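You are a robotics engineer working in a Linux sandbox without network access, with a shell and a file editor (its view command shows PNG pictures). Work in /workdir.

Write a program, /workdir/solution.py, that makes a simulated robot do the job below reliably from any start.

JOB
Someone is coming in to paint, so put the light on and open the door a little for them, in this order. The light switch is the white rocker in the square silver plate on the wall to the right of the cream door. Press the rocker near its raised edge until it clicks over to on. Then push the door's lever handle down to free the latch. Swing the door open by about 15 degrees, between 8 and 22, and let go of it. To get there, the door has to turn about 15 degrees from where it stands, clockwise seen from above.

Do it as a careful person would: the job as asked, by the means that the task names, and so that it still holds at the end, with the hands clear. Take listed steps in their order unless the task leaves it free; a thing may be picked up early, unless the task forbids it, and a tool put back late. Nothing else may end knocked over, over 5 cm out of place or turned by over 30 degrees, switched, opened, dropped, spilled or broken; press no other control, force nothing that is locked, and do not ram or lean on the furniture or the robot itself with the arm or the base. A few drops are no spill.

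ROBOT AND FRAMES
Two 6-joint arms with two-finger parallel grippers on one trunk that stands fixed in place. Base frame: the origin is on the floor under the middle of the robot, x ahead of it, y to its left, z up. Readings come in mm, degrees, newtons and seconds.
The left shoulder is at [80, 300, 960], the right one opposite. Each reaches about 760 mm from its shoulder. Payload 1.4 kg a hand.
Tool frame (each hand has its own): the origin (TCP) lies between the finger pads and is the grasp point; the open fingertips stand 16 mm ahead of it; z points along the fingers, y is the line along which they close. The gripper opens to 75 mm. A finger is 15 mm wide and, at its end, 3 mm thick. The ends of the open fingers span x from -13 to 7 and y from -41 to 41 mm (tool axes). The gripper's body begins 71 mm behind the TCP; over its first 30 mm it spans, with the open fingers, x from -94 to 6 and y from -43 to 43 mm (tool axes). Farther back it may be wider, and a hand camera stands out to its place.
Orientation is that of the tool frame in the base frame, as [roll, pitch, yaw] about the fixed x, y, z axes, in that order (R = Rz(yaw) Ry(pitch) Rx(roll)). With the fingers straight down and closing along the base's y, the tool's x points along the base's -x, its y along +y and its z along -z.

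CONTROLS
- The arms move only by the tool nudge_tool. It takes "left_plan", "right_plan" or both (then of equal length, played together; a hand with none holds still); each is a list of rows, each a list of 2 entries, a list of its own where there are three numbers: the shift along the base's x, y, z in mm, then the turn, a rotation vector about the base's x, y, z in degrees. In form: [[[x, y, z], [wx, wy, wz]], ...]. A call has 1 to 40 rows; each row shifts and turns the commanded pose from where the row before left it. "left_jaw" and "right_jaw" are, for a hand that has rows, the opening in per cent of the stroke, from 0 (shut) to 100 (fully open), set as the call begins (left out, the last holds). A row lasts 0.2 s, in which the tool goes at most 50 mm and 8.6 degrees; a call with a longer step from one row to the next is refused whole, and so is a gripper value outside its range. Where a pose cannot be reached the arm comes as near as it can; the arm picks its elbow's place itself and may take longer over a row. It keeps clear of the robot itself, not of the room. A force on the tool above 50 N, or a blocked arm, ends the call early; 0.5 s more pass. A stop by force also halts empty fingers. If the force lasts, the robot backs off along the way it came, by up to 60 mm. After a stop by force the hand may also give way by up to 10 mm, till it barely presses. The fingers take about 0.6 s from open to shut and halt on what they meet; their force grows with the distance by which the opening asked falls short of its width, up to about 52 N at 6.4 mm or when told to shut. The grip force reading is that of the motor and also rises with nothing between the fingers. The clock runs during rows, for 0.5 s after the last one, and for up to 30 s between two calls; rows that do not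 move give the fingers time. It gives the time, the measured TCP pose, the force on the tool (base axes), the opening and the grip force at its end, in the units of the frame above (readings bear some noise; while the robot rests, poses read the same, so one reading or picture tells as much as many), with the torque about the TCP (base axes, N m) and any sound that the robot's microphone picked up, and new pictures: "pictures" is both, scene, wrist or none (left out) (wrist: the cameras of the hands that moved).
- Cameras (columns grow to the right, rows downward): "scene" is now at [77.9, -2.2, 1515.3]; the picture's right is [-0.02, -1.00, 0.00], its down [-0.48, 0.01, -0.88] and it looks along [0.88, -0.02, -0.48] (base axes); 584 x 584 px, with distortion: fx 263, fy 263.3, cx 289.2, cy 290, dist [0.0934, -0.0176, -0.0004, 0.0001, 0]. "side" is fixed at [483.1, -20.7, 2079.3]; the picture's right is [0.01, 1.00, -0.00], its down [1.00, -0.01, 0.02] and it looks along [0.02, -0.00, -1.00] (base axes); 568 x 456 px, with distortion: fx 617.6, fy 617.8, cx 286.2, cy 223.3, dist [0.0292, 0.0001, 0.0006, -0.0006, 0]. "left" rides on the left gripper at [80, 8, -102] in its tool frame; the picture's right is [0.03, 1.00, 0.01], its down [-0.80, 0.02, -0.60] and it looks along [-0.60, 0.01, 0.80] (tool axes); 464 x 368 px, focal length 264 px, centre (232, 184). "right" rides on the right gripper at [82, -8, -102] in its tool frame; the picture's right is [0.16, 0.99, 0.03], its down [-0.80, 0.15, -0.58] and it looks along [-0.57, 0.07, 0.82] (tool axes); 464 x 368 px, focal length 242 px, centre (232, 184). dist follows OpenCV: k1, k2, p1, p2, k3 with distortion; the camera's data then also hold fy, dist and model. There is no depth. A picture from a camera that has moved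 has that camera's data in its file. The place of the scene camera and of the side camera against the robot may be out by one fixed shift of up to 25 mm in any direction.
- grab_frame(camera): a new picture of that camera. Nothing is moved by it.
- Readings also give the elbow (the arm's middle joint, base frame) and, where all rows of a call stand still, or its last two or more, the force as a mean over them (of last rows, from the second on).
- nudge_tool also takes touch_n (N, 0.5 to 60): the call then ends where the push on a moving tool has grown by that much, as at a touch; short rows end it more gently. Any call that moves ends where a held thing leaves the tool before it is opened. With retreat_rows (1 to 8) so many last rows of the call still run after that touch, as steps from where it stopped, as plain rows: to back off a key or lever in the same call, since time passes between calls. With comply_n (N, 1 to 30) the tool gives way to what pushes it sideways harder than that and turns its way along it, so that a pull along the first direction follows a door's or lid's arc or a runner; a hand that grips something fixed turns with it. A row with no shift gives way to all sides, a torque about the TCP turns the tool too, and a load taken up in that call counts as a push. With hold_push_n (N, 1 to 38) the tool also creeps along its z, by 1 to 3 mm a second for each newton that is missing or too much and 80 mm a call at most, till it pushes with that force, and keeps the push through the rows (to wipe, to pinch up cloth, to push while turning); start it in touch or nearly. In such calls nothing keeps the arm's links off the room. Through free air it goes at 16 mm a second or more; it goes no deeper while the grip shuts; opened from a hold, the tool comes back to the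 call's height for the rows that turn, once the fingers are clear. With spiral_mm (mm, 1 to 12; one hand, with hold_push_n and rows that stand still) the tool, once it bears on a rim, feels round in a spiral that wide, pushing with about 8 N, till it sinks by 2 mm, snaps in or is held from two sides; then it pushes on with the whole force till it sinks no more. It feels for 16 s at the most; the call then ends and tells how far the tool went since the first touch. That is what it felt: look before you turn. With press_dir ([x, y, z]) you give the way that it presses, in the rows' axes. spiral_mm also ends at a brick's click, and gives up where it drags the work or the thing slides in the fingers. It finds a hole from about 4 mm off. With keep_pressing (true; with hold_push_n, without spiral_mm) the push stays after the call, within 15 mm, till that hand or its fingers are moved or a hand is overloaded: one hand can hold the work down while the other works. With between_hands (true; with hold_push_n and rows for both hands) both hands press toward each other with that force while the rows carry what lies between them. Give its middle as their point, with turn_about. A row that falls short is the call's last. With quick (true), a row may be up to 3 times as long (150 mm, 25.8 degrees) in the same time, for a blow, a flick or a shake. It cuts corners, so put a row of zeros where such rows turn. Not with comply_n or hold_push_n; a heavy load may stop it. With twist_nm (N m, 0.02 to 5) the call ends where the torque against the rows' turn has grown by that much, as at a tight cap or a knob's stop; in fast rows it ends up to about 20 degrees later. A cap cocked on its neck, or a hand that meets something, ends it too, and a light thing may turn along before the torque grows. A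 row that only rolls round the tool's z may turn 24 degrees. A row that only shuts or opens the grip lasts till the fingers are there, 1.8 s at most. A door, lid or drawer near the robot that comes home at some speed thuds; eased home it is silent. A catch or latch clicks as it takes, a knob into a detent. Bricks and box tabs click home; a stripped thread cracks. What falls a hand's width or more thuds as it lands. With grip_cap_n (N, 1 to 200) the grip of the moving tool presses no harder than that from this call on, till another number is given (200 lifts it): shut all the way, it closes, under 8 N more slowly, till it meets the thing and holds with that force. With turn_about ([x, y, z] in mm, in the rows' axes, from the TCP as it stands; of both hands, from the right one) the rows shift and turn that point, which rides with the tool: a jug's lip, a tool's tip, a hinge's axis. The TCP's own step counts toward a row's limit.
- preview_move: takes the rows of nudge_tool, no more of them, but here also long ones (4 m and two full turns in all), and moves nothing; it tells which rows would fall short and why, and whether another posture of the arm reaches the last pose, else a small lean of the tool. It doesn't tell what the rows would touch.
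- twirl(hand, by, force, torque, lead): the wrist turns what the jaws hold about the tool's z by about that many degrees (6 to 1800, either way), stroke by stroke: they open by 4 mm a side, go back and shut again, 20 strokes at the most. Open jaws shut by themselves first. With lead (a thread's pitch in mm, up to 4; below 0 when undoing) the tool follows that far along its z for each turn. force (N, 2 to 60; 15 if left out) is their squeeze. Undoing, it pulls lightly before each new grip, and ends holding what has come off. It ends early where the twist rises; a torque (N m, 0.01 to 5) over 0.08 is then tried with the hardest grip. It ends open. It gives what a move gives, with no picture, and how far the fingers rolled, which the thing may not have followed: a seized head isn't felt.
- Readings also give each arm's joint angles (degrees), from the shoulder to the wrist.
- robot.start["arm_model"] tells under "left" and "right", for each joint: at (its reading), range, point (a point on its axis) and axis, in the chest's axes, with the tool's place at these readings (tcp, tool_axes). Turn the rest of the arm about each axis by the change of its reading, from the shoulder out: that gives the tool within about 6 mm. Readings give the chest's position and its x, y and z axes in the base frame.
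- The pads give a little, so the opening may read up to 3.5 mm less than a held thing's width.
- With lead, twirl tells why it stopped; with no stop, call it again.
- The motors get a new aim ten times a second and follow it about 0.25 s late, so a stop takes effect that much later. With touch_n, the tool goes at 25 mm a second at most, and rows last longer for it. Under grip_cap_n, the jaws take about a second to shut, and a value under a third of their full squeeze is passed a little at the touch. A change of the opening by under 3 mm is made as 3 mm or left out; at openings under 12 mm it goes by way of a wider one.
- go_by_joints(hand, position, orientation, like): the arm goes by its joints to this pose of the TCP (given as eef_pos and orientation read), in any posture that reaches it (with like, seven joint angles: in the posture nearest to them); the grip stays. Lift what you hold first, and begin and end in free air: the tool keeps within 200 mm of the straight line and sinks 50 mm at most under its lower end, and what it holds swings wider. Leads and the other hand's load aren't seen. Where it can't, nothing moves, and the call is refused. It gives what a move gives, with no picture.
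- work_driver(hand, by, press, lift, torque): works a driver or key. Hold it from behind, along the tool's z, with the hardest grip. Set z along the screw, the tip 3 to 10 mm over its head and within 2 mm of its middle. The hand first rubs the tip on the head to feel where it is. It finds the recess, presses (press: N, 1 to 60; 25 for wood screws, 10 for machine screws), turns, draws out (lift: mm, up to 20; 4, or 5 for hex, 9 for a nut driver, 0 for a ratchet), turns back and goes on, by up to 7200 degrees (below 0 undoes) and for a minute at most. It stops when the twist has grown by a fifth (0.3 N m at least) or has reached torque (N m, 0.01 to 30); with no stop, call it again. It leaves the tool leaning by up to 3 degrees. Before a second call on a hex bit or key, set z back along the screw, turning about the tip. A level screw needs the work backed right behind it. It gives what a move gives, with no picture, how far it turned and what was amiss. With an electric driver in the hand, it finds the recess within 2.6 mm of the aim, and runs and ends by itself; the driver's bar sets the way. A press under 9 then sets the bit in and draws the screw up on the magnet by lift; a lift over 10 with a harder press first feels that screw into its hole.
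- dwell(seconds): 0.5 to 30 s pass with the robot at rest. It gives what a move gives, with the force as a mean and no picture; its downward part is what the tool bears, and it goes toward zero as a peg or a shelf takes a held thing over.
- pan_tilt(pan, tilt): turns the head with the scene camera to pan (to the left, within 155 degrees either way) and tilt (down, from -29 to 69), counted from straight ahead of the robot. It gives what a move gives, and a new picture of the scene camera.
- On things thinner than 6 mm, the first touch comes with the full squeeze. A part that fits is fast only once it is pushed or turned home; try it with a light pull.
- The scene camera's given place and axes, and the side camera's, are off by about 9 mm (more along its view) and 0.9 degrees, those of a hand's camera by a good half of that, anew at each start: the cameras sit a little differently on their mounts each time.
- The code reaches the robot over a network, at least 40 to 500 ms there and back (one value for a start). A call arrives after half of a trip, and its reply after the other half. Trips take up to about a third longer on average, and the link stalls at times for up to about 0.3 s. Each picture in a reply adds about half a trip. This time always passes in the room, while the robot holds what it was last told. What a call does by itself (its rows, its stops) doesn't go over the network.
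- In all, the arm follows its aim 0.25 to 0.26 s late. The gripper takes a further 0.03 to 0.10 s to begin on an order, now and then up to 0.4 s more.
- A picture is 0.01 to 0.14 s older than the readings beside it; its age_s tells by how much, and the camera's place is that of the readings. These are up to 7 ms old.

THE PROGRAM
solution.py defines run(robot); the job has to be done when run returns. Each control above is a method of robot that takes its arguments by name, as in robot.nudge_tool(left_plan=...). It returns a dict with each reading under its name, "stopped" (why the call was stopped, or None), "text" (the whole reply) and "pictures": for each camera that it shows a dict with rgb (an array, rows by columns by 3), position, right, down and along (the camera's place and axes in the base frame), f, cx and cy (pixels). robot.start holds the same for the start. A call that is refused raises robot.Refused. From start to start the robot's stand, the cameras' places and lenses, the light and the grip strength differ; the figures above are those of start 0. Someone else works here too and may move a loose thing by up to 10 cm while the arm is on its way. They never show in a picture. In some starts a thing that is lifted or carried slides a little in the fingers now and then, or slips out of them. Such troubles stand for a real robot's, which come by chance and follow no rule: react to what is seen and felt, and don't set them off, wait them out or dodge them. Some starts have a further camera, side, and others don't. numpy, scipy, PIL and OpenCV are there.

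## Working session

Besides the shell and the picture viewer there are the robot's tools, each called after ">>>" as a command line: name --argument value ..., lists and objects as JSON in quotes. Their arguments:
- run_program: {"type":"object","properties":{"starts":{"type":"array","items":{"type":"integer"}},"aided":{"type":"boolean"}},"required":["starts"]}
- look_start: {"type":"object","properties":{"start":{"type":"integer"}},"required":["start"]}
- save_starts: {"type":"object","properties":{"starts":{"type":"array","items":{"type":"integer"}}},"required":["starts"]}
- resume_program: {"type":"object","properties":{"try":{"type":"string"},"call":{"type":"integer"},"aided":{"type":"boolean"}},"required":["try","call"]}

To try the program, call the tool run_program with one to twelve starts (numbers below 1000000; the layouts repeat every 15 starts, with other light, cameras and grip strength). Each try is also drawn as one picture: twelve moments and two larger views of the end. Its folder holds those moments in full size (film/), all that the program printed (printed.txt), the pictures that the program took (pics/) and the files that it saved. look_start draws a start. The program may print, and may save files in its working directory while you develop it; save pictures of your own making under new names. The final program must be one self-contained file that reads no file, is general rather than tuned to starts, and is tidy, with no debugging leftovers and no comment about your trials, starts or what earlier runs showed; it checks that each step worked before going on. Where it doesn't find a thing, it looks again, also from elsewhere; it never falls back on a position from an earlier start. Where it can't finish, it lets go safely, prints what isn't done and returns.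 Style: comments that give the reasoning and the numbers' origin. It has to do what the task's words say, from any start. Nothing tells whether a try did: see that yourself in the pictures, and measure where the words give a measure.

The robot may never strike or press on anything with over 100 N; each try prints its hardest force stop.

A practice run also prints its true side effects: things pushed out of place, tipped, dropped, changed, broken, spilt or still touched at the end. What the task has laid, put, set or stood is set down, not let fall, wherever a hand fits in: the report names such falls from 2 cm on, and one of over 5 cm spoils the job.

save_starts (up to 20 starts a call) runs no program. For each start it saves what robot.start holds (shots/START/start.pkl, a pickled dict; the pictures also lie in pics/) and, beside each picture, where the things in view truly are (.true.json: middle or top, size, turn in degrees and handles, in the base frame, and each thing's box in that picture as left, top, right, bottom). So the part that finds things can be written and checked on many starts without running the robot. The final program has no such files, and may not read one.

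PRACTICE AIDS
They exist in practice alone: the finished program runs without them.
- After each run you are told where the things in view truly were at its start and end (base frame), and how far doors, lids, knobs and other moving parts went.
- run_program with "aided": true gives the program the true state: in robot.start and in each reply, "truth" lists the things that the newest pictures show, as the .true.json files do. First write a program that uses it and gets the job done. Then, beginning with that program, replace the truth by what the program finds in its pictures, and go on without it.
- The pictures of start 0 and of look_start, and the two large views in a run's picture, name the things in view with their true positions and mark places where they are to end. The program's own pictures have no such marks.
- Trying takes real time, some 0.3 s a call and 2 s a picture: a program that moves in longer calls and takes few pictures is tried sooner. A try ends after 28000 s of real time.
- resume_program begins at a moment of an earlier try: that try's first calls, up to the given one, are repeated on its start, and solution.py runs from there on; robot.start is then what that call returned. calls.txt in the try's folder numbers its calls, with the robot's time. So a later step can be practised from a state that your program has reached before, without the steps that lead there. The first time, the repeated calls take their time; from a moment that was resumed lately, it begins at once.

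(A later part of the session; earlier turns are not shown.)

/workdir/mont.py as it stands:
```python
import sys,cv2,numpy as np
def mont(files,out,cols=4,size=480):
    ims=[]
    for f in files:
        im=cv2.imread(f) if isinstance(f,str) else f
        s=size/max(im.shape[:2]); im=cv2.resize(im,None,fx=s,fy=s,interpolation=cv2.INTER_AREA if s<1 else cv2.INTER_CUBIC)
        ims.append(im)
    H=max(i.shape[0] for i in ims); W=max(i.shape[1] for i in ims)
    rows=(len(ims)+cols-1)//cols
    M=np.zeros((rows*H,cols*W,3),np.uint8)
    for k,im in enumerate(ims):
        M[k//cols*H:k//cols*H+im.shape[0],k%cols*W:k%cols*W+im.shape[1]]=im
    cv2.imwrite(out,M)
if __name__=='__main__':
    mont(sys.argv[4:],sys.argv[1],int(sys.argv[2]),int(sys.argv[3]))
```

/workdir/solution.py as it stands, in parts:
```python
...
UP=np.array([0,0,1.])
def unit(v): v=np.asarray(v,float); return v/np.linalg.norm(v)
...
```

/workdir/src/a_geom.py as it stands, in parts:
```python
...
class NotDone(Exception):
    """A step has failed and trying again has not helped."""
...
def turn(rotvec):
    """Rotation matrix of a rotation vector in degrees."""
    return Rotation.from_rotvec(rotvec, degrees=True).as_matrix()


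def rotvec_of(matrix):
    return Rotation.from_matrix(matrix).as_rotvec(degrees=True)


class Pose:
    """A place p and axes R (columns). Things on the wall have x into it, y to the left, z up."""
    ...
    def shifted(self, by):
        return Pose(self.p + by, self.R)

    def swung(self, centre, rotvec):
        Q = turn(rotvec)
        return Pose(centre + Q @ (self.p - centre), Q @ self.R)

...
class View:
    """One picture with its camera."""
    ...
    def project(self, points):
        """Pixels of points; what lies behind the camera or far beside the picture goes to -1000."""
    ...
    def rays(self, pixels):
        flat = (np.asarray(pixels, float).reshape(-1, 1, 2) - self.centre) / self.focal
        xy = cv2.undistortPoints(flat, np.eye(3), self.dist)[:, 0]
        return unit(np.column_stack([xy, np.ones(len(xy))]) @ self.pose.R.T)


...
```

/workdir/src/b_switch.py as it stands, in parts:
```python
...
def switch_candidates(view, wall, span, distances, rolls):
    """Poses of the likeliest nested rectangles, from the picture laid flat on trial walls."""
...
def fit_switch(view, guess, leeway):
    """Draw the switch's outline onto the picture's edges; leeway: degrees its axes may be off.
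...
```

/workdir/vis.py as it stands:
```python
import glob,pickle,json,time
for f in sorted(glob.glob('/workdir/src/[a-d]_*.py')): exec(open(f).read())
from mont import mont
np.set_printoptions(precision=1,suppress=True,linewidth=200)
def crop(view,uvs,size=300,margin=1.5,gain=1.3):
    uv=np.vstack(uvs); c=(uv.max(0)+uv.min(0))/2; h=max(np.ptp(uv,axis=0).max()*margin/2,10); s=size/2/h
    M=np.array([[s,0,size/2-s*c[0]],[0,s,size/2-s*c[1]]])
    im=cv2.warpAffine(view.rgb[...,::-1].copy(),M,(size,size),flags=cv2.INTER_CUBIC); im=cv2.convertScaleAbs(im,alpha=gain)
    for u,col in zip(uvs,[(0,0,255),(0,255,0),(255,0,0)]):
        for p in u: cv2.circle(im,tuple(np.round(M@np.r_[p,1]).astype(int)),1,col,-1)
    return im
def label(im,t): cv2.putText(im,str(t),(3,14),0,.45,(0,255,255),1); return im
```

View /workdir/pics/a.png

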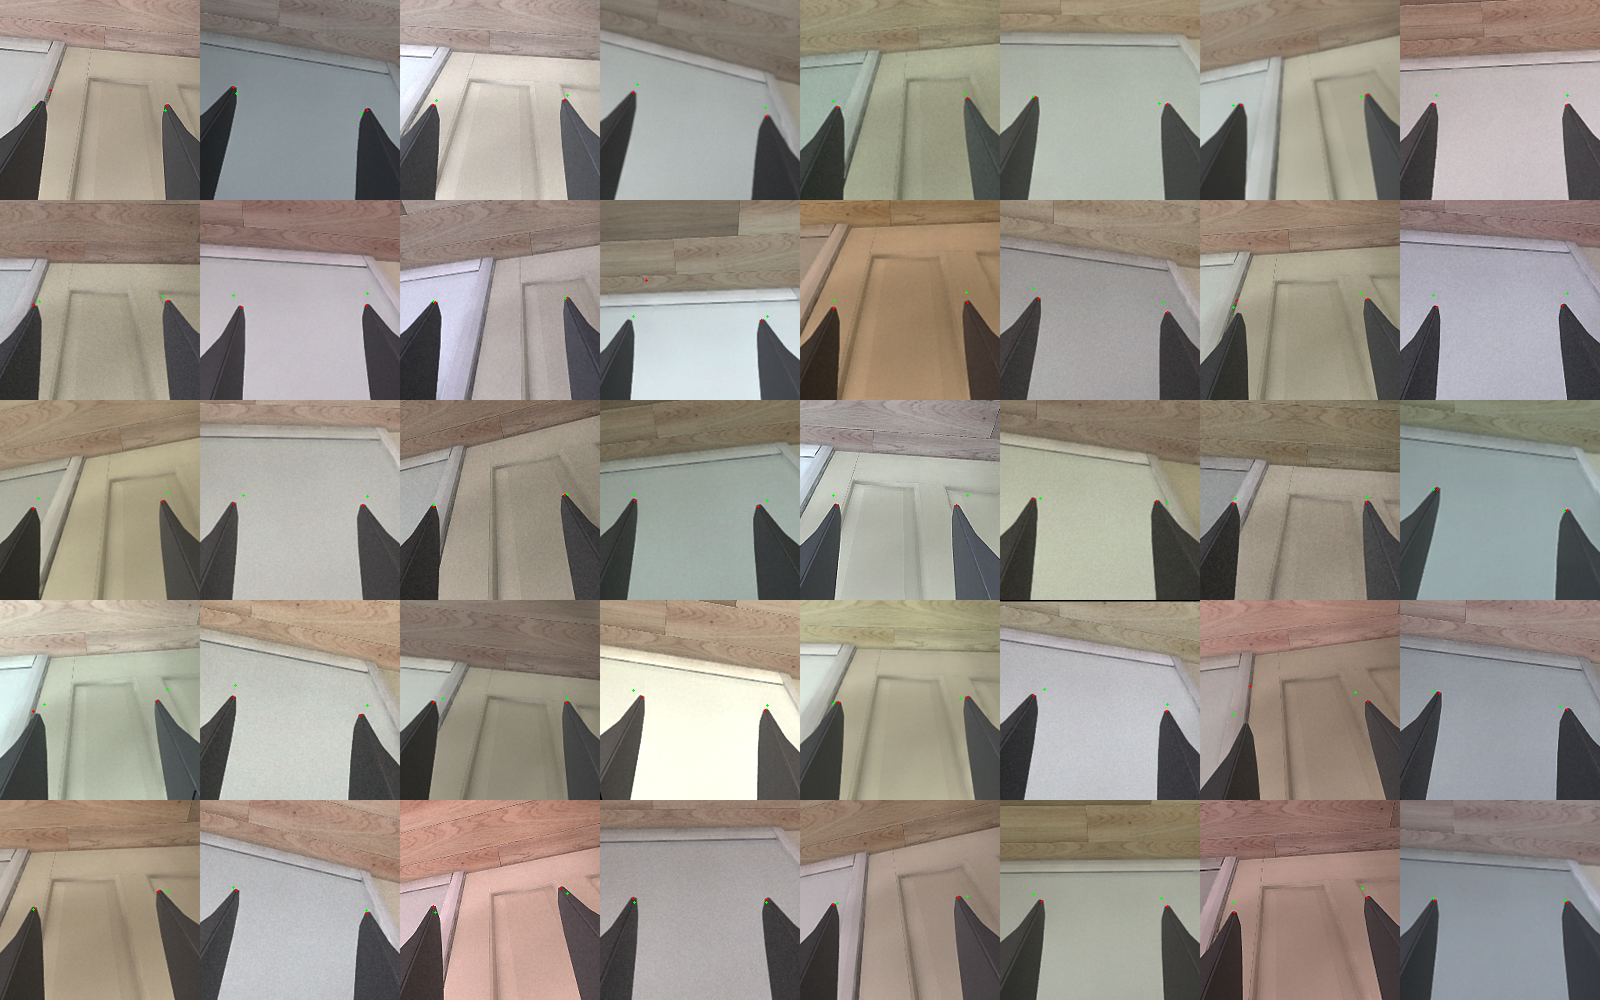

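```bash
cd /workdir; cat > src/d_room.py <<'E'


# ---------------------------------------------------------------- seeing the wall and the door

def level_lines(view):
    """Rays to the two ends of each straight edge, and its heading and length if it is level.

    Heading 0 runs along the base's y; it grows anticlockwise as seen from above.
    """
    grey = np.clip(view.grey * 130 / view.grey.mean(), 0, 255).astype(np.uint8)
    segments = cv2.createLineSegmentDetector().detect(grey)[0]
    if segments is None:
        raise NotDone("the head camera shows no edges")
    a, b = view.rays(segments[:, 0, :2]), view.rays(segments[:, 0, 2:])
    normal = np.cross(a, b)
    heading = (np.degrees(np.arctan2(normal[:, 1], normal[:, 0])) + 90) % 180 - 90
    return a, b, heading, np.linalg.norm(normal, axis=1)


def commonest_heading(heading, length):
    """The heading that most length of edge agrees on, and that length (radians of view)."""
    if len(heading) == 0:
        return 0.0, 0.0
    votes = np.exp(-0.5 * (heading[:, None] - heading) ** 2) * length
    best = votes[votes.sum(axis=1).argmax()]
    return best @ heading / best.sum(), best.sum()


def wall_heading(view):
    """From the skirting, the door's rails and the floorboards, all well below eye level."""
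    a, b, heading, length = level_lines(view)
    dip = np.degrees(np.arctan2(-(a + b)[:, 2], (a + b)[:, 0]))
    use = (np.abs(heading) < 25) & (dip > 30) & (dip < 82) & (length > 0.05)
    heading, support = commonest_heading(heading[use], length[use])
    return heading if support > 0.5 else None
E
cat > src/e_hand.py <<'E'


# ---------------------------------------------------------------- moving a hand

JOINTS = [0, 1, 3, 4, 5, 6]         # the third of the seven readings is a fixed joint
# N m per radian, from how far the joints yield to a known push: the wrist is much the softest.
JOINT_STIFFNESS = np.array([80.0, 80.0, 80.0, 10.0, 10.0, 10.0])
FINGERTIP = np.array([-3.0, 0.0, 16.0])     # middle of the fingers' ends, tool axes


class Hand:
    """One arm: its commanded pose (aim), its newest readings and its camera."""

    def __init__(self, robot, name):
        self.robot, self.name, self.reply = robot, name, robot.start
        self.aim = self.pose
        self.camera_errors = []
        self.measure_camera(View(robot.start["pictures"][name]))

    def reading(self, what):
        return np.array(self.reply[f"{self.name}_{what}"], float)

    @property
    def pose(self):
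        angles = Rotation.from_euler("xyz", self.reading("orientation"), degrees=True)
        return Pose(self.reading("eef_pos"), angles.as_matrix())

    def heard(self, sound):
        return sound in str(self.reply.get("heard", ""))

    def move(self, *goals, jaw=None, step=35.0, rest=1, **options):
        """Go straight from goal to goal, step mm a row at most. True if nothing stopped it."""
        rows, last = [], self.aim
        for goal in goals:
            shift, rotvec = goal.p - last.p, rotvec_of(goal.R @ last.R.T)
            count = int(max(np.linalg.norm(shift) / step, np.linalg.norm(rotvec) / 7)) + 1
            rows += [[(shift / count).tolist(), (rotvec / count).tolist()]] * count
            last = goal
        rows += [[[0, 0, 0], [0, 0, 0]]] * rest
        if jaw is not None:
            options[f"{self.name}_jaw"] = jaw
        for first in range(0, len(rows), 40):
            options[f"{self.name}_plan"] = rows[first:first + 40]
            self.reply = self.robot.nudge_tool(**options)
            if self.reply["stopped"]:
                self.aim = self.pose
                return False
        self.aim = last
        return True

    def set_jaw(self, percent):
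        return self.move(jaw=percent, rest=4)

    def measure_camera(self, view):
        """The open fingertips' known places show how far the camera is from its given place."""
        half = self.reading("grip_width") / 2 + 1.5
        if half < 35:
            return
        tool, grey = self.pose, cv2.GaussianBlur(view.grey, (0, 0), 0.8)
        corners = np.array([[4.5, -half, 15.0], [4.5, half, 15.0]])     # rounded, camera's side
        pixels = np.indices(grey.shape)[::-1].transpose(1, 2, 0)
        seen = []
        for corner in corners:
            tip, root = view.project(tool.out([corner, corner * [0, 1.07, -1]]))
            near = np.linalg.norm(pixels - (0.7 * tip + 0.3 * root), axis=2) < 50
            finger, behind = np.percentile(grey[near], [8, 65])
            dark = ndimage.binary_opening(near & (grey < 0.6 * finger + 0.4 * behind),
                                          np.ones((3, 3)))
            labels, count = ndimage.label(dark)
            if count == 0:
                return
            blob = pixels[labels == 1 + np.bincount(labels.ravel())[1:].argmax()]
            reach = blob @ unit(tip - root)
            seen.append(blob[reach > reach.max() - 2].mean(axis=0))
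        fit = least_squares(lambda e: (view.project(tool.out(corners + e)) - seen).ravel(),
                            np.zeros(3))
        if np.abs(fit.fun).max() < 1.8 and np.linalg.norm(fit.x) < 22:
            self.camera_errors.append(fit.x)

    def look(self):
        self.move(pictures="wrist")
        view = View(self.reply["pictures"][self.name])
        self.measure_camera(view)
        if self.camera_errors:
            view.pose = view.pose.shifted(-self.pose.R @ np.median(self.camera_errors, axis=0))
        return view

    def kinematics(self, angles):
        """The tool's pose at these joint angles, and the Jacobian (metres, radians)."""
        model = self.robot.start["arm_model"][self.name]
        link = Pose(self.reply["chest position"], np.transpose(self.reply["chest axes"]))
        axes, points = [], []
        for j in JOINTS:
            axes.append(link.R @ unit(model["axis"][j]))
            points.append(link.out(model["point"][j]))
            link = link.swung(points[-1], axes[-1] * (angles[j] - model["at"][j]))
        tool = Pose(link.out(model["tcp"]), link.R @ np.transpose(model["tool_axes"]))
        return tool, np.hstack([np.cross(axes, (tool.p - points) / 1000), axes]).T

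    def pushing(self, pose, force):
        """The aim at which the soft joints hold the tool at pose while it exerts force."""
        angles = self.reading("joint angles")
        for _ in range(15):
            tool, J = self.kinematics(angles)
            miss = np.r_[(pose.p - tool.p) / 1000, np.radians(rotvec_of(pose.R @ tool.R.T))]
            angles[JOINTS] += np.degrees(np.linalg.solve(J.T @ J + 1e-4 * np.eye(6), J.T @ miss))
        angles[JOINTS] += np.degrees(J[:3].T @ force / JOINT_STIFFNESS)
        tool = self.kinematics(angles)[0]
        return Pose(tool.p, turn(rotvec_of(tool.R)))
E
cat > dev_wrap.py <<'E'


import pickle as _pickle, traceback as _tb
np.set_printoptions(precision=1,suppress=True,linewidth=200)
class _Rec:
    def __init__(s,robot): s._r=robot; s.start=robot.start; s.Refused=robot.Refused; s.log=[('start',{},robot.start)]
    def __getattr__(s,k):
        f=getattr(s._r,k)
        def g(**kw):
            r=f(**kw); s.log.append(('/'.join(x.name for x in _tb.extract_stack()[:-1] if x.name in globals() or hasattr(Hand,x.name) or hasattr(globals().get('Door'),x.name))+':'+k,dict(kw),r)); return r
        return g
_run=run
def run(robot):
    rec=_Rec(robot)
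    try: _run(rec)
    finally: _pickle.dump(rec.log,open('log.pkl','wb'))
E
cat > exp.py <<'E'

def see_switch(view, wall, span, distances, rolls, leeway):
    fits=[fit_switch(view,g,leeway) for g in switch_candidates(view,wall,span,distances,rolls)]
    return max(fits,key=lambda f:f[0])
def run(robot):
    right,left=Hand(robot,'right'),Hand(robot,'left')
    v0=View(robot.pan_tilt(pan=0,tilt=35)['pictures']['scene'])
    W=turn(UP*wall_heading(v0))
    q,sw,tilt=see_switch(v0,Pose([700,-100,1200],W),450,np.geomspace(450,900,13),[0],2)
    print('scene',q,sw.p,tilt)
    R=W@turn([0,90,0]); n=W[:,0]
    def at(gap): return Pose(sw.out([-11,0,-18])-gap*n-R@FINGERTIP,R)
    for gap in(170,70,25):
        right.move(at(gap).shifted(-UP*(50 if gap>100 else 0)))
        v=right.look(); D=(sw.p-v.pose.p)@n
        q,sw,tilt=see_switch(v,Pose(sw.p,W),170,D*np.geomspace(.65,1.45,14),[-6,0,6],6)
        print(gap,round(q,2),sw.p,rotvec_of(sw.R@W.T),round(tilt,1))
    print('cam',np.array(right.camera_errors).tolist())
    right.set_jaw(0); trim=np.zeros(3)
    for gap in np.r_[16,10,np.arange(6,-22,-3)]:
        g=at(gap); right.move(g.shifted(trim),step=5,rest=2)
        e=g.p-right.pose.p; print(' gap',gap,e,right.reading('mean force'),right.reply.get('heard'),[t['now'] for t in right.reply.get('truth',[])][:1])
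        if gap>0: trim+=.6*(e-n*(e@n))
        if right.heard('click'): break
    right.look()
    right.move(at(70)); right.set_jaw(100); v=right.look(); D=(sw.p-v.pose.p)@n
    q,sw2,tilt=see_switch(v,Pose(sw.p,W),170,D*np.geomspace(.65,1.45,14),[-6,0,6],6)
    print('after',round(q,2),sw2.p,round(tilt,1))
    right.move(Pose([430,-350,1020],R))
    R=W@turn([0,120,0])@turn([0,0,90]); z=R[:,2]
    left.move(Pose([400,400,1030],R)); left.look()
    v1=View(robot.grab_frame(camera='scene')['pictures']['scene']); print('bright',v0.rgb.mean((0,1)),v1.rgb.mean((0,1)))
    h=np.array([t for t in robot.start['truth'] if t['name']=='door lever'][0]['handles'][0])
    rng=np.random.default_rng(int(h.sum()))
    for gap,s in((170,35),(95,8)):
        left.move(Pose(h-gap*z+rng.uniform(-s,s,3)+[0,gap*.2,0],R)); left.look()
    print('cam',np.round(left.camera_errors,1).tolist())
E
cat src/[a-e]_*.py exp.py dev_wrap.py > solution.py; sed -i "s/np.array(right.camera_errors)/np.round(right.camera_errors,1)/" solution.py; python3 -c "import solution"
```

```text
(no output)
```

>>> run_program --starts '[1,3,5,6,8,10]' --aided true

```text
start 1: the program ran to its end; ended at 53 s after 32 calls; force stops 0; side effects: none; picture: runs/004_start1/film.png
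truly, at the start (base frame, mm): light switch rocker middle [660.0, -311.0, 1193.0], turned to -7.0 degrees (shut -7.0, open 7.0); door lever middle [717.0, 149.0, 1021.0], turned to -0.0 degrees (shut 0.0, open 40.0); door middle [728.0, 437.0, 999.0], turned to 0.0 degrees (shut 0.0, open 100.0)
truly, at the end (base frame, mm): light switch rocker middle [660.0, -311.0, 1193.0], turned to -7.0 degrees (shut -7.0, open 7.0); door lever middle [717.0, 149.0, 1021.0], turned to -0.0 degrees (shut 0.0, open 40.0); door middle [728.0, 437.0, 999.0], turned to 0.0 degrees (shut 0.0, open 100.0)
truly, parts that move: light switch rocker turns from -7 (shut) to 7 (open) degrees: -7 at the start, -7 to -5.5 on the way, -7 at the end; door lever turns from 0 (shut) to 40 (open) degrees: -0 at the start, -0 to -0 on the way, -0 at the end; door turns from 0 (shut) to 100 (open) degrees: 0 at the start, 0 to 0 on the way, 0 at the end
scene 0.8853488 [ 632.9 -278.1 1224.9] 2.1927158135896216
170 0.89 [ 661.1 -307.1 1217.8] [ 0.5 -4.2 -0.3] 7.2
70 0.93 [ 662.8 -310.9 1212.8] [ 0.  -3.5  1.4] 7.0
25 0.88 [ 661.7 -311.8 1210.7] [ 0.2 -3.6  1.1] 7.2
cam [[1.3, -0.1, -7.1], [0.8, -0.2, -7.1], [1.5, -0.1, -6.9], [1.0, -0.1, -6.5]]
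 gap 16 [ 3.2 -1.2 -2.1] [-6.7  0.4 -3.9] None [-7.0]
 gap 10 [ 3.3 -0.7  0.3] [-5.9  0.8 -3.1] None [-7.0]
 gap 6 [ 2.4 -0.1 -2.2] [-5.6  0.5 -3.3] None [-7.0]
 gap 3 [2.5 0.1 1.1] [-6.9  0.7 -4. ] None [-7.0]
 gap 0 [ 3.   0.2 -0.7] [-7.5  0.8 -4. ] None [-6.9]
 gap -3 [ 5.6  0.1 -0.6] [-9.7  0.6 -3.5] None [-6.7]
 gap -6 [ 7.7 -0.  -0.6] [-12.5   0.4  -3.4] None [-6.4]
 gap -9 [10.2 -0.1 -0.5] [-14.5   0.2  -3.3] None [-6.1]
 gap -12 [12.6 -0.4 -0.3] [-17.2   0.4  -3.4] None [-5.8]
 gap -15 [15.1 -0.5 -0.2] [-19.7   0.5  -3.3] None [-5.5]
 gap -18 [17.9 -0.3 -0. ] [-22.5   1.1  -3.3] None [-6.1]
 gap -21 [20.7 -0.4  0.1] [-24.2   1.4  -2.9] None [-6.1]
after 0.92 [ 661.2 -310.4 1211.5] 4.5
bright [102.4 102.5 100. ] [102.1 102.2  99.4]
cam [[0.1, -1.8, -0.7], [0.2, -1.9, -0.5], [-1.3, -2.8, 0.8]]

start 3: the program ran to its end; ended at 44 s after 27 calls; force stops 0; side effects: none; picture: runs/004_start3/film.png
truly, at the start (base frame, mm): light switch rocker middle [718.0, -149.0, 1194.0], turned to -7.0 degrees (shut -7.0, open 7.0); door lever middle [718.0, 314.0, 1022.0], turned to -0.0 degrees (shut 0.0, open 40.0); door middle [694.0, 602.0, 1000.0], turned to 0.0 degrees (shut 0.0, open 100.0)
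truly, at the end (base frame, mm): light switch rocker middle [718.0, -149.0, 1194.0], turned to 7.0 degrees (shut -7.0, open 7.0); door lever middle [718.0, 314.0, 1022.0], turned to -0.0 degrees (shut 0.0, open 40.0); door middle [694.0, 602.0, 1000.0], turned to 0.0 degrees (shut 0.0, open 100.0)
truly, parts that move: light switch rocker turns from -7 (shut) to 7 (open) degrees: -7 at the start, -7 to 7 on the way, 7 at the end; door lever turns from 0 (shut) to 40 (open) degrees: -0 at the start, -0 to -0 on the way, -0 at the end; door turns from 0 (shut) to 100 (open) degrees: 0 at the start, 0 to 0 on the way, 0 at the end
scene 0.95421886 [ 715.5 -155.1 1205.7] 11.468507187176993
170 0.97 [ 731.3 -146.7 1194.4] [ 0.1 -0.5  2. ] 7.1
70 0.97 [ 730.1 -150.  1193.6] [ 0.4 -3.5  2.3] 4.6
25 0.92 [ 729.4 -150.6 1193.8] [ 1.1 -3.2  0.8] 4.4
cam [[-0.6, -0.9, -4.8], [-0.7, -0.5, -4.8], [-0.7, -0.3, -4.8], [-0.7, -0.3, -4.4]]
 gap 16 [ 2.5 -1.2 -5.4] [-8.4 -1.8 -3.5] None [-7.0]
 gap 10 [ 2.5 -0.1 -2.1] [-9.5 -2.5 -4.2] None [-7.0]
 gap 6 [ 3.   0.2 -0.8] [-8.9 -2.2 -3.6] None [-7.0]
 gap 3 [ 2.3  0.2 -0.7] [-8.1 -1.7 -3.5] None [-7.0]
 gap 0 [ 3.9  0.5 -1. ] [-9.  -1.8 -2.8] None [-6.5]
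 gap -3 [ 6.1  0.6 -0.8] [-12.5  -2.6  -3.7] None [-4.9]
 gap -6 [4.7 0.5 0.2] [-13.   -2.7  -4.1] click [7.0]
after 0.95 [ 732.3 -149.1 1196.6] -7.7
bright [116.  111.5 106.6] [155.1 145.8 133.9]
cam [[1.9, 3.8, 2.5], [1.0, 3.7, 2.4]]

start 5: the program ran to its end; ended at 42 s after 27 calls; force stops 0; side effects: none; picture: runs/004_start5/film.png
truly, at the start (base frame, mm): light switch rocker middle [739.0, -168.0, 1185.0], turned to -7.0 degrees (shut -7.0, open 7.0); door lever middle [736.0, 295.0, 1013.0], turned to -0.0 degrees (shut 0.0, open 40.0); door middle [710.0, 582.0, 991.0], turned to 0.0 degrees (shut 0.0, open 100.0)
truly, at the end (base frame, mm): light switch rocker middle [739.0, -168.0, 1185.0], turned to 7.0 degrees (shut -7.0, open 7.0); door lever middle [736.0, 295.0, 1013.0], turned to -0.0 degrees (shut 0.0, open 40.0); door middle [710.0, 582.0, 991.0], turned to 0.0 degrees (shut 0.0, open 100.0)
truly, parts that move: light switch rocker turns from -7 (shut) to 7 (open) degrees: -7 at the start, -7 to 7 on the way, 7 at the end; door lever turns from 0 (shut) to 40 (open) degrees: -0 at the start, -0 to -0 on the way, -0 at the end; door turns from 0 (shut) to 100 (open) degrees: 0 at the start, 0 to 0 on the way, 0 at the end
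scene 0.97642297 [ 783.5 -136.9 1161.2] 13.780214700214202
170 0.92 [ 735.5 -172.1 1204.3] [ 3.2 -1.2 -1.5] 6.5
70 0.98 [ 741.4 -169.8 1205.4] [ 2.9 -2.7  0.9] 7.1
25 0.95 [ 740.5 -169.9 1203.1] [ 3.3 -2.9 -0.1] 7.2
cam [[-0.1, -2.8, 0.2], [-0.4, -3.2, 0.6], [-0.3, -2.9, 0.2], [-0.6, -2.6, 1.1]]
 gap 16 [ 3.  -3.2 -3.4] [-8.9 -1.7 -4. ] None [-7.0]
 gap 10 [ 2.5  0.3 -2.2] [-8.9 -1.6 -4.6] None [-7.0]
 gap 6 [ 2.6  0.6 -1.9] [-9.2 -1.6 -4. ] None [-7.0]
 gap 3 [ 2.4  0.4 -1.6] [-10.7  -2.   -4.7] None [-7.0]
 gap 0 [ 2.6  0.3 -0.9] [-9.9 -1.8 -3.9] None [-6.0]
 gap -3 [ 4.   0.3 -0.5] [-10.8  -1.9  -4. ] None [-3.0]
 gap -6 [ 4.8  0.6 -0.3] [-13.3  -2.2  -4.6] click [7.0]
after 0.94 [ 740.3 -168.  1204.5] -7.1
bright [101.8  97.3 104.5] [140.3 128.4 126.8]
cam [[2.3, 1.1, 0.4], [2.8, 1.0, 0.1], [2.6, 0.9, -0.4]]

start 6: the program ran to its end; ended at 49 s after 29 calls; force stops 0; side effects: none; picture: runs/004_start6/film.png
truly, at the start (base frame, mm): light switch rocker middle [651.0, -284.0, 1200.0], turned to -7.0 degrees (shut -7.0, open 7.0); door lever middle [680.0, 178.0, 1028.0], turned to -0.0 degrees (shut 0.0, open 40.0); door middle [675.0, 466.0, 1006.0], turned to 0.0 degrees (shut 0.0, open 100.0)
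truly, at the end (base frame, mm): light switch rocker middle [651.0, -284.0, 1200.0], turned to 7.0 degrees (shut -7.0, open 7.0); door lever middle [680.0, 178.0, 1028.0], turned to -0.0 degrees (shut 0.0, open 40.0); door middle [675.0, 466.0, 1006.0], turned to 0.0 degrees (shut 0.0, open 100.0)
truly, parts that move: light switch rocker turns from -7 (shut) to 7 (open) degrees: -7 at the start, -7 to 7 on the way, 7 at the end; door lever turns from 0 (shut) to 40 (open) degrees: -0 at the start, -0 to -0 on the way, -0 at the end; door turns from 0 (shut) to 100 (open) degrees: 0 at the start, 0 to 0 on the way, 0 at the end
scene 0.84321433 [ 671.5 -310.3 1176.3] 18.381638996172725
170 0.94 [ 661.2 -281.4 1209.8] [ 0.2 -1.8  4.2] 7.0
70 0.93 [ 660.9 -281.  1204.8] [ 0.4 -2.4  5.3] 2.4
25 0.87 [ 658.9 -284.  1203.5] [ 1.7 -3.9  2.1] 4.9
cam [[-2.2, 3.0, -2.3], [-2.8, 3.2, -2.4], [-2.4, 2.9, -2.4], [-2.7, 3.5, -1.5]]
 gap 16 [ 3.1 -0.8 -0.4] [-5.8  0.8 -3.2] None [-7.0]
 gap 10 [ 3.1 -0.2 -2.3] [-5.7  0.9 -3.4] None [-7.0]
 gap 6 [2.6 0.2 0.2] [-5.8  0.9 -3.2] None [-7.0]
 gap 3 [ 2.9  0.1 -1.1] [-6.4 -0.2 -3.3] None [-7.0]
 gap 0 [ 3.1 -0.3  1.2] [-5.5  0.3 -2.8] None [-7.0]
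 gap -3 [ 5.5 -0.2  1.4] [-9.9  0.1 -3.8] None [-6.6]
 gap -6 [ 8.  -0.3  1.2] [-13.6   0.1  -3.5] None [-6.2]
 gap -9 [10.7 -0.3  1.3] [-15.5   0.1  -3.5] None [-6.0]
 gap -12 [ 9.4 -0.2  1.5] [-12.    0.3  -2.7] click [7.0]
after 0.84 [ 665.2 -281.7 1208.5] -9.0
bright [128.5 132.6 123.5] [170.1 170.2 148.1]
cam [[-1.5, -0.3, -2.8], [-1.7, -0.3, -2.9], [-1.5, -0.4, -3.2], [-1.3, -0.4, -2.9]]

start 8: the program ran to its end; ended at 50 s after 26 calls; force stops 0; side effects: none; picture: runs/004_start8/film.png
truly, at the start (base frame, mm): light switch rocker middle [675.0, -223.0, 1203.0], turned to -7.0 degrees (shut -7.0, open 7.0); door lever middle [680.0, 240.0, 1031.0], turned to -0.0 degrees (shut 0.0, open 40.0); door middle [659.0, 527.0, 1009.0], turned to 0.0 degrees (shut 0.0, open 100.0)
truly, at the end (base frame, mm): light switch rocker middle [675.0, -223.0, 1203.0], turned to 7.0 degrees (shut -7.0, open 7.0); door lever middle [680.0, 240.0, 1031.0], turned to -0.0 degrees (shut 0.0, open 40.0); door middle [659.0, 527.0, 1009.0], turned to 0.0 degrees (shut 0.0, open 100.0)
truly, parts that move: light switch rocker turns from -7 (shut) to 7 (open) degrees: -7 at the start, -7 to 7 on the way, 7 at the end; door lever turns from 0 (shut) to 40 (open) degrees: -0 at the start, -0 to -0 on the way, -0 at the end; door turns from 0 (shut) to 100 (open) degrees: 0 at the start, 0 to 0 on the way, 0 at the end
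scene 0.86755234 [ 694.3 -256.5 1206. ] 21.76300826524493
170 0.94 [ 710.6 -219.6 1160.1] [1.8 4.9 3. ] 6.6
70 0.92 [ 709.9 -221.6 1168. ] [1.3 1.6 3.3] 4.3
25 0.89 [ 708. -225. 1171.] [2.7 2.4 0.8] 4.3
cam [[0.8, -5.0, -6.6], [0.6, -5.1, -6.4], [0.9, -5.1, -6.1], [1.6, -5.1, -5.9]]
 gap 16 [ 0.4 -0.1 -1.9] [-7.1 -0.2 -2.3] None [-7.0]
 gap 10 [ 1.5  0.7 -3. ] [-6.4 -0.4 -2.6] None [-7.0]
 gap 6 [ 1.9  0.4 -0. ] [-7.1 -0.3 -2.9] None [-7.0]
 gap 3 [ 1.6 -0.  -0.3] [-8.1 -1.  -3.2] None [-6.9]
 gap 0 [ 1.5 -0.4 -0. ] [-9.  -0.6 -3.4] None [-0.9]
 gap -3 [ 1.8 -0.5 -0.4] [-7.6 -0.8 -2.7] click [7.0]
after 0.9 [ 714.7 -221.7 1174. ] -22.2
bright [106.9 104.5 104.7] [137.3 130.2 125.2]
cam [[-1.6, -2.8, -3.1], [-1.5, -2.9, -2.8]]

start 10: the program ran to its end; ended at 43 s after 28 calls; force stops 0; side effects: none; picture: runs/004_start10/film.png
truly, at the start (base frame, mm): light switch rocker middle [679.0, -326.0, 1191.0], turned to -7.0 degrees (shut -7.0, open 7.0); door lever middle [748.0, 132.0, 1018.0], turned to -0.0 degrees (shut 0.0, open 40.0); door middle [767.0, 420.0, 997.0], turned to 0.0 degrees (shut 0.0, open 100.0)
truly, at the end (base frame, mm): light switch rocker middle [679.0, -326.0, 1191.0], turned to 7.0 degrees (shut -7.0, open 7.0); door lever middle [748.0, 132.0, 1018.0], turned to -0.0 degrees (shut 0.0, open 40.0); door middle [767.0, 420.0, 997.0], turned to 0.0 degrees (shut 0.0, open 100.0)
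truly, parts that move: light switch rocker turns from -7 (shut) to 7 (open) degrees: -7 at the start, -7 to 7 on the way, 7 at the end; door lever turns from 0 (shut) to 40 (open) degrees: -0 at the start, -0 to -0 on the way, -0 at the end; door turns from 0 (shut) to 100 (open) degrees: 0 at the start, 0 to 0 on the way, 0 at the end
scene 0.96616143 [ 657.7 -329.3 1213.5] 3.9404748727223087
170 0.95 [ 699.3 -326.4 1177. ] [1.1 0.7 2. ] 7.4
70 0.97 [ 697.6 -327.8 1180.3] [ 1.3 -1.6  1.6] 4.1
25 0.92 [ 696.9 -328.3 1181.4] [ 1.3 -1.2  1.5] 4.0
cam [[-0.2, -4.9, 4.7], [0.3, -4.6, 4.4], [-0.4, -4.7, 4.8], [-0.6, -4.6, 5.3]]
 gap 16 [ 1.6 -1.1 -2.4] [-5.6  0.7 -2.4] None [-7.0]
 gap 10 [ 0.7 -0.7 -0.8] [-7.5  1.  -3.3] None [-7.0]
 gap 6 [-0.3 -0.4 -1.2] [-6.   1.  -2.7] None [-7.0]
 gap 3 [ 1.3 -0.3  0.4] [-9.8  1.2 -3.3] None [-6.7]
 gap 0 [ 4.  -0.6  0.3] [-11.7   1.1  -3.2] None [-6.5]
 gap -3 [ 6.7 -1.1 -0.1] [-14.2   1.5  -3.1] None [-6.1]
 gap -6 [ 8.8 -1.   0.2] [-17.2   1.5  -3.4] None [-5.0]
 gap -9 [ 7.6 -1.   0.8] [-16.2   1.2  -2.8] click [7.0]
after 0.92 [ 700.8 -325.8 1183. ] -10.9
bright [104.2 102.3 104.3] [140.  129.7 126.2]
cam [[-11.9, -2.6, 10.7], [-12.0, -2.8, 10.3], [-12.2, -2.7, 10.4]]
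```

```bash
cd /workdir; cat > t3.py <<'E'
from vis import *
ims=[]
for i in [1,3,5,6,8,10]:
    L=pickle.load(open(f'runs/004_start{i}/log.pkl','rb'))
    pr=[r['pictures']['right'] for t,k,r in L if 'right' in r.get('pictures',{})]
    pl=[r['pictures']['left'] for t,k,r in L if 'left' in r.get('pictures',{})]
    ps=[r['pictures']['scene'] for t,k,r in L if 'scene' in r.get('pictures',{})]
    ims+=[pr[-2]['rgb'][100:259,132:332,::-1],ps[-1]['rgb'][100:563,:,::-1],pl[-3]['rgb'][...,::-1],pl[-2]['rgb'][...,::-1],pl[-1]['rgb'][...,::-1]]
mont(ims,'pics/a.png',5,360)
E
python3 t3.py
```

```text
(no output)
```

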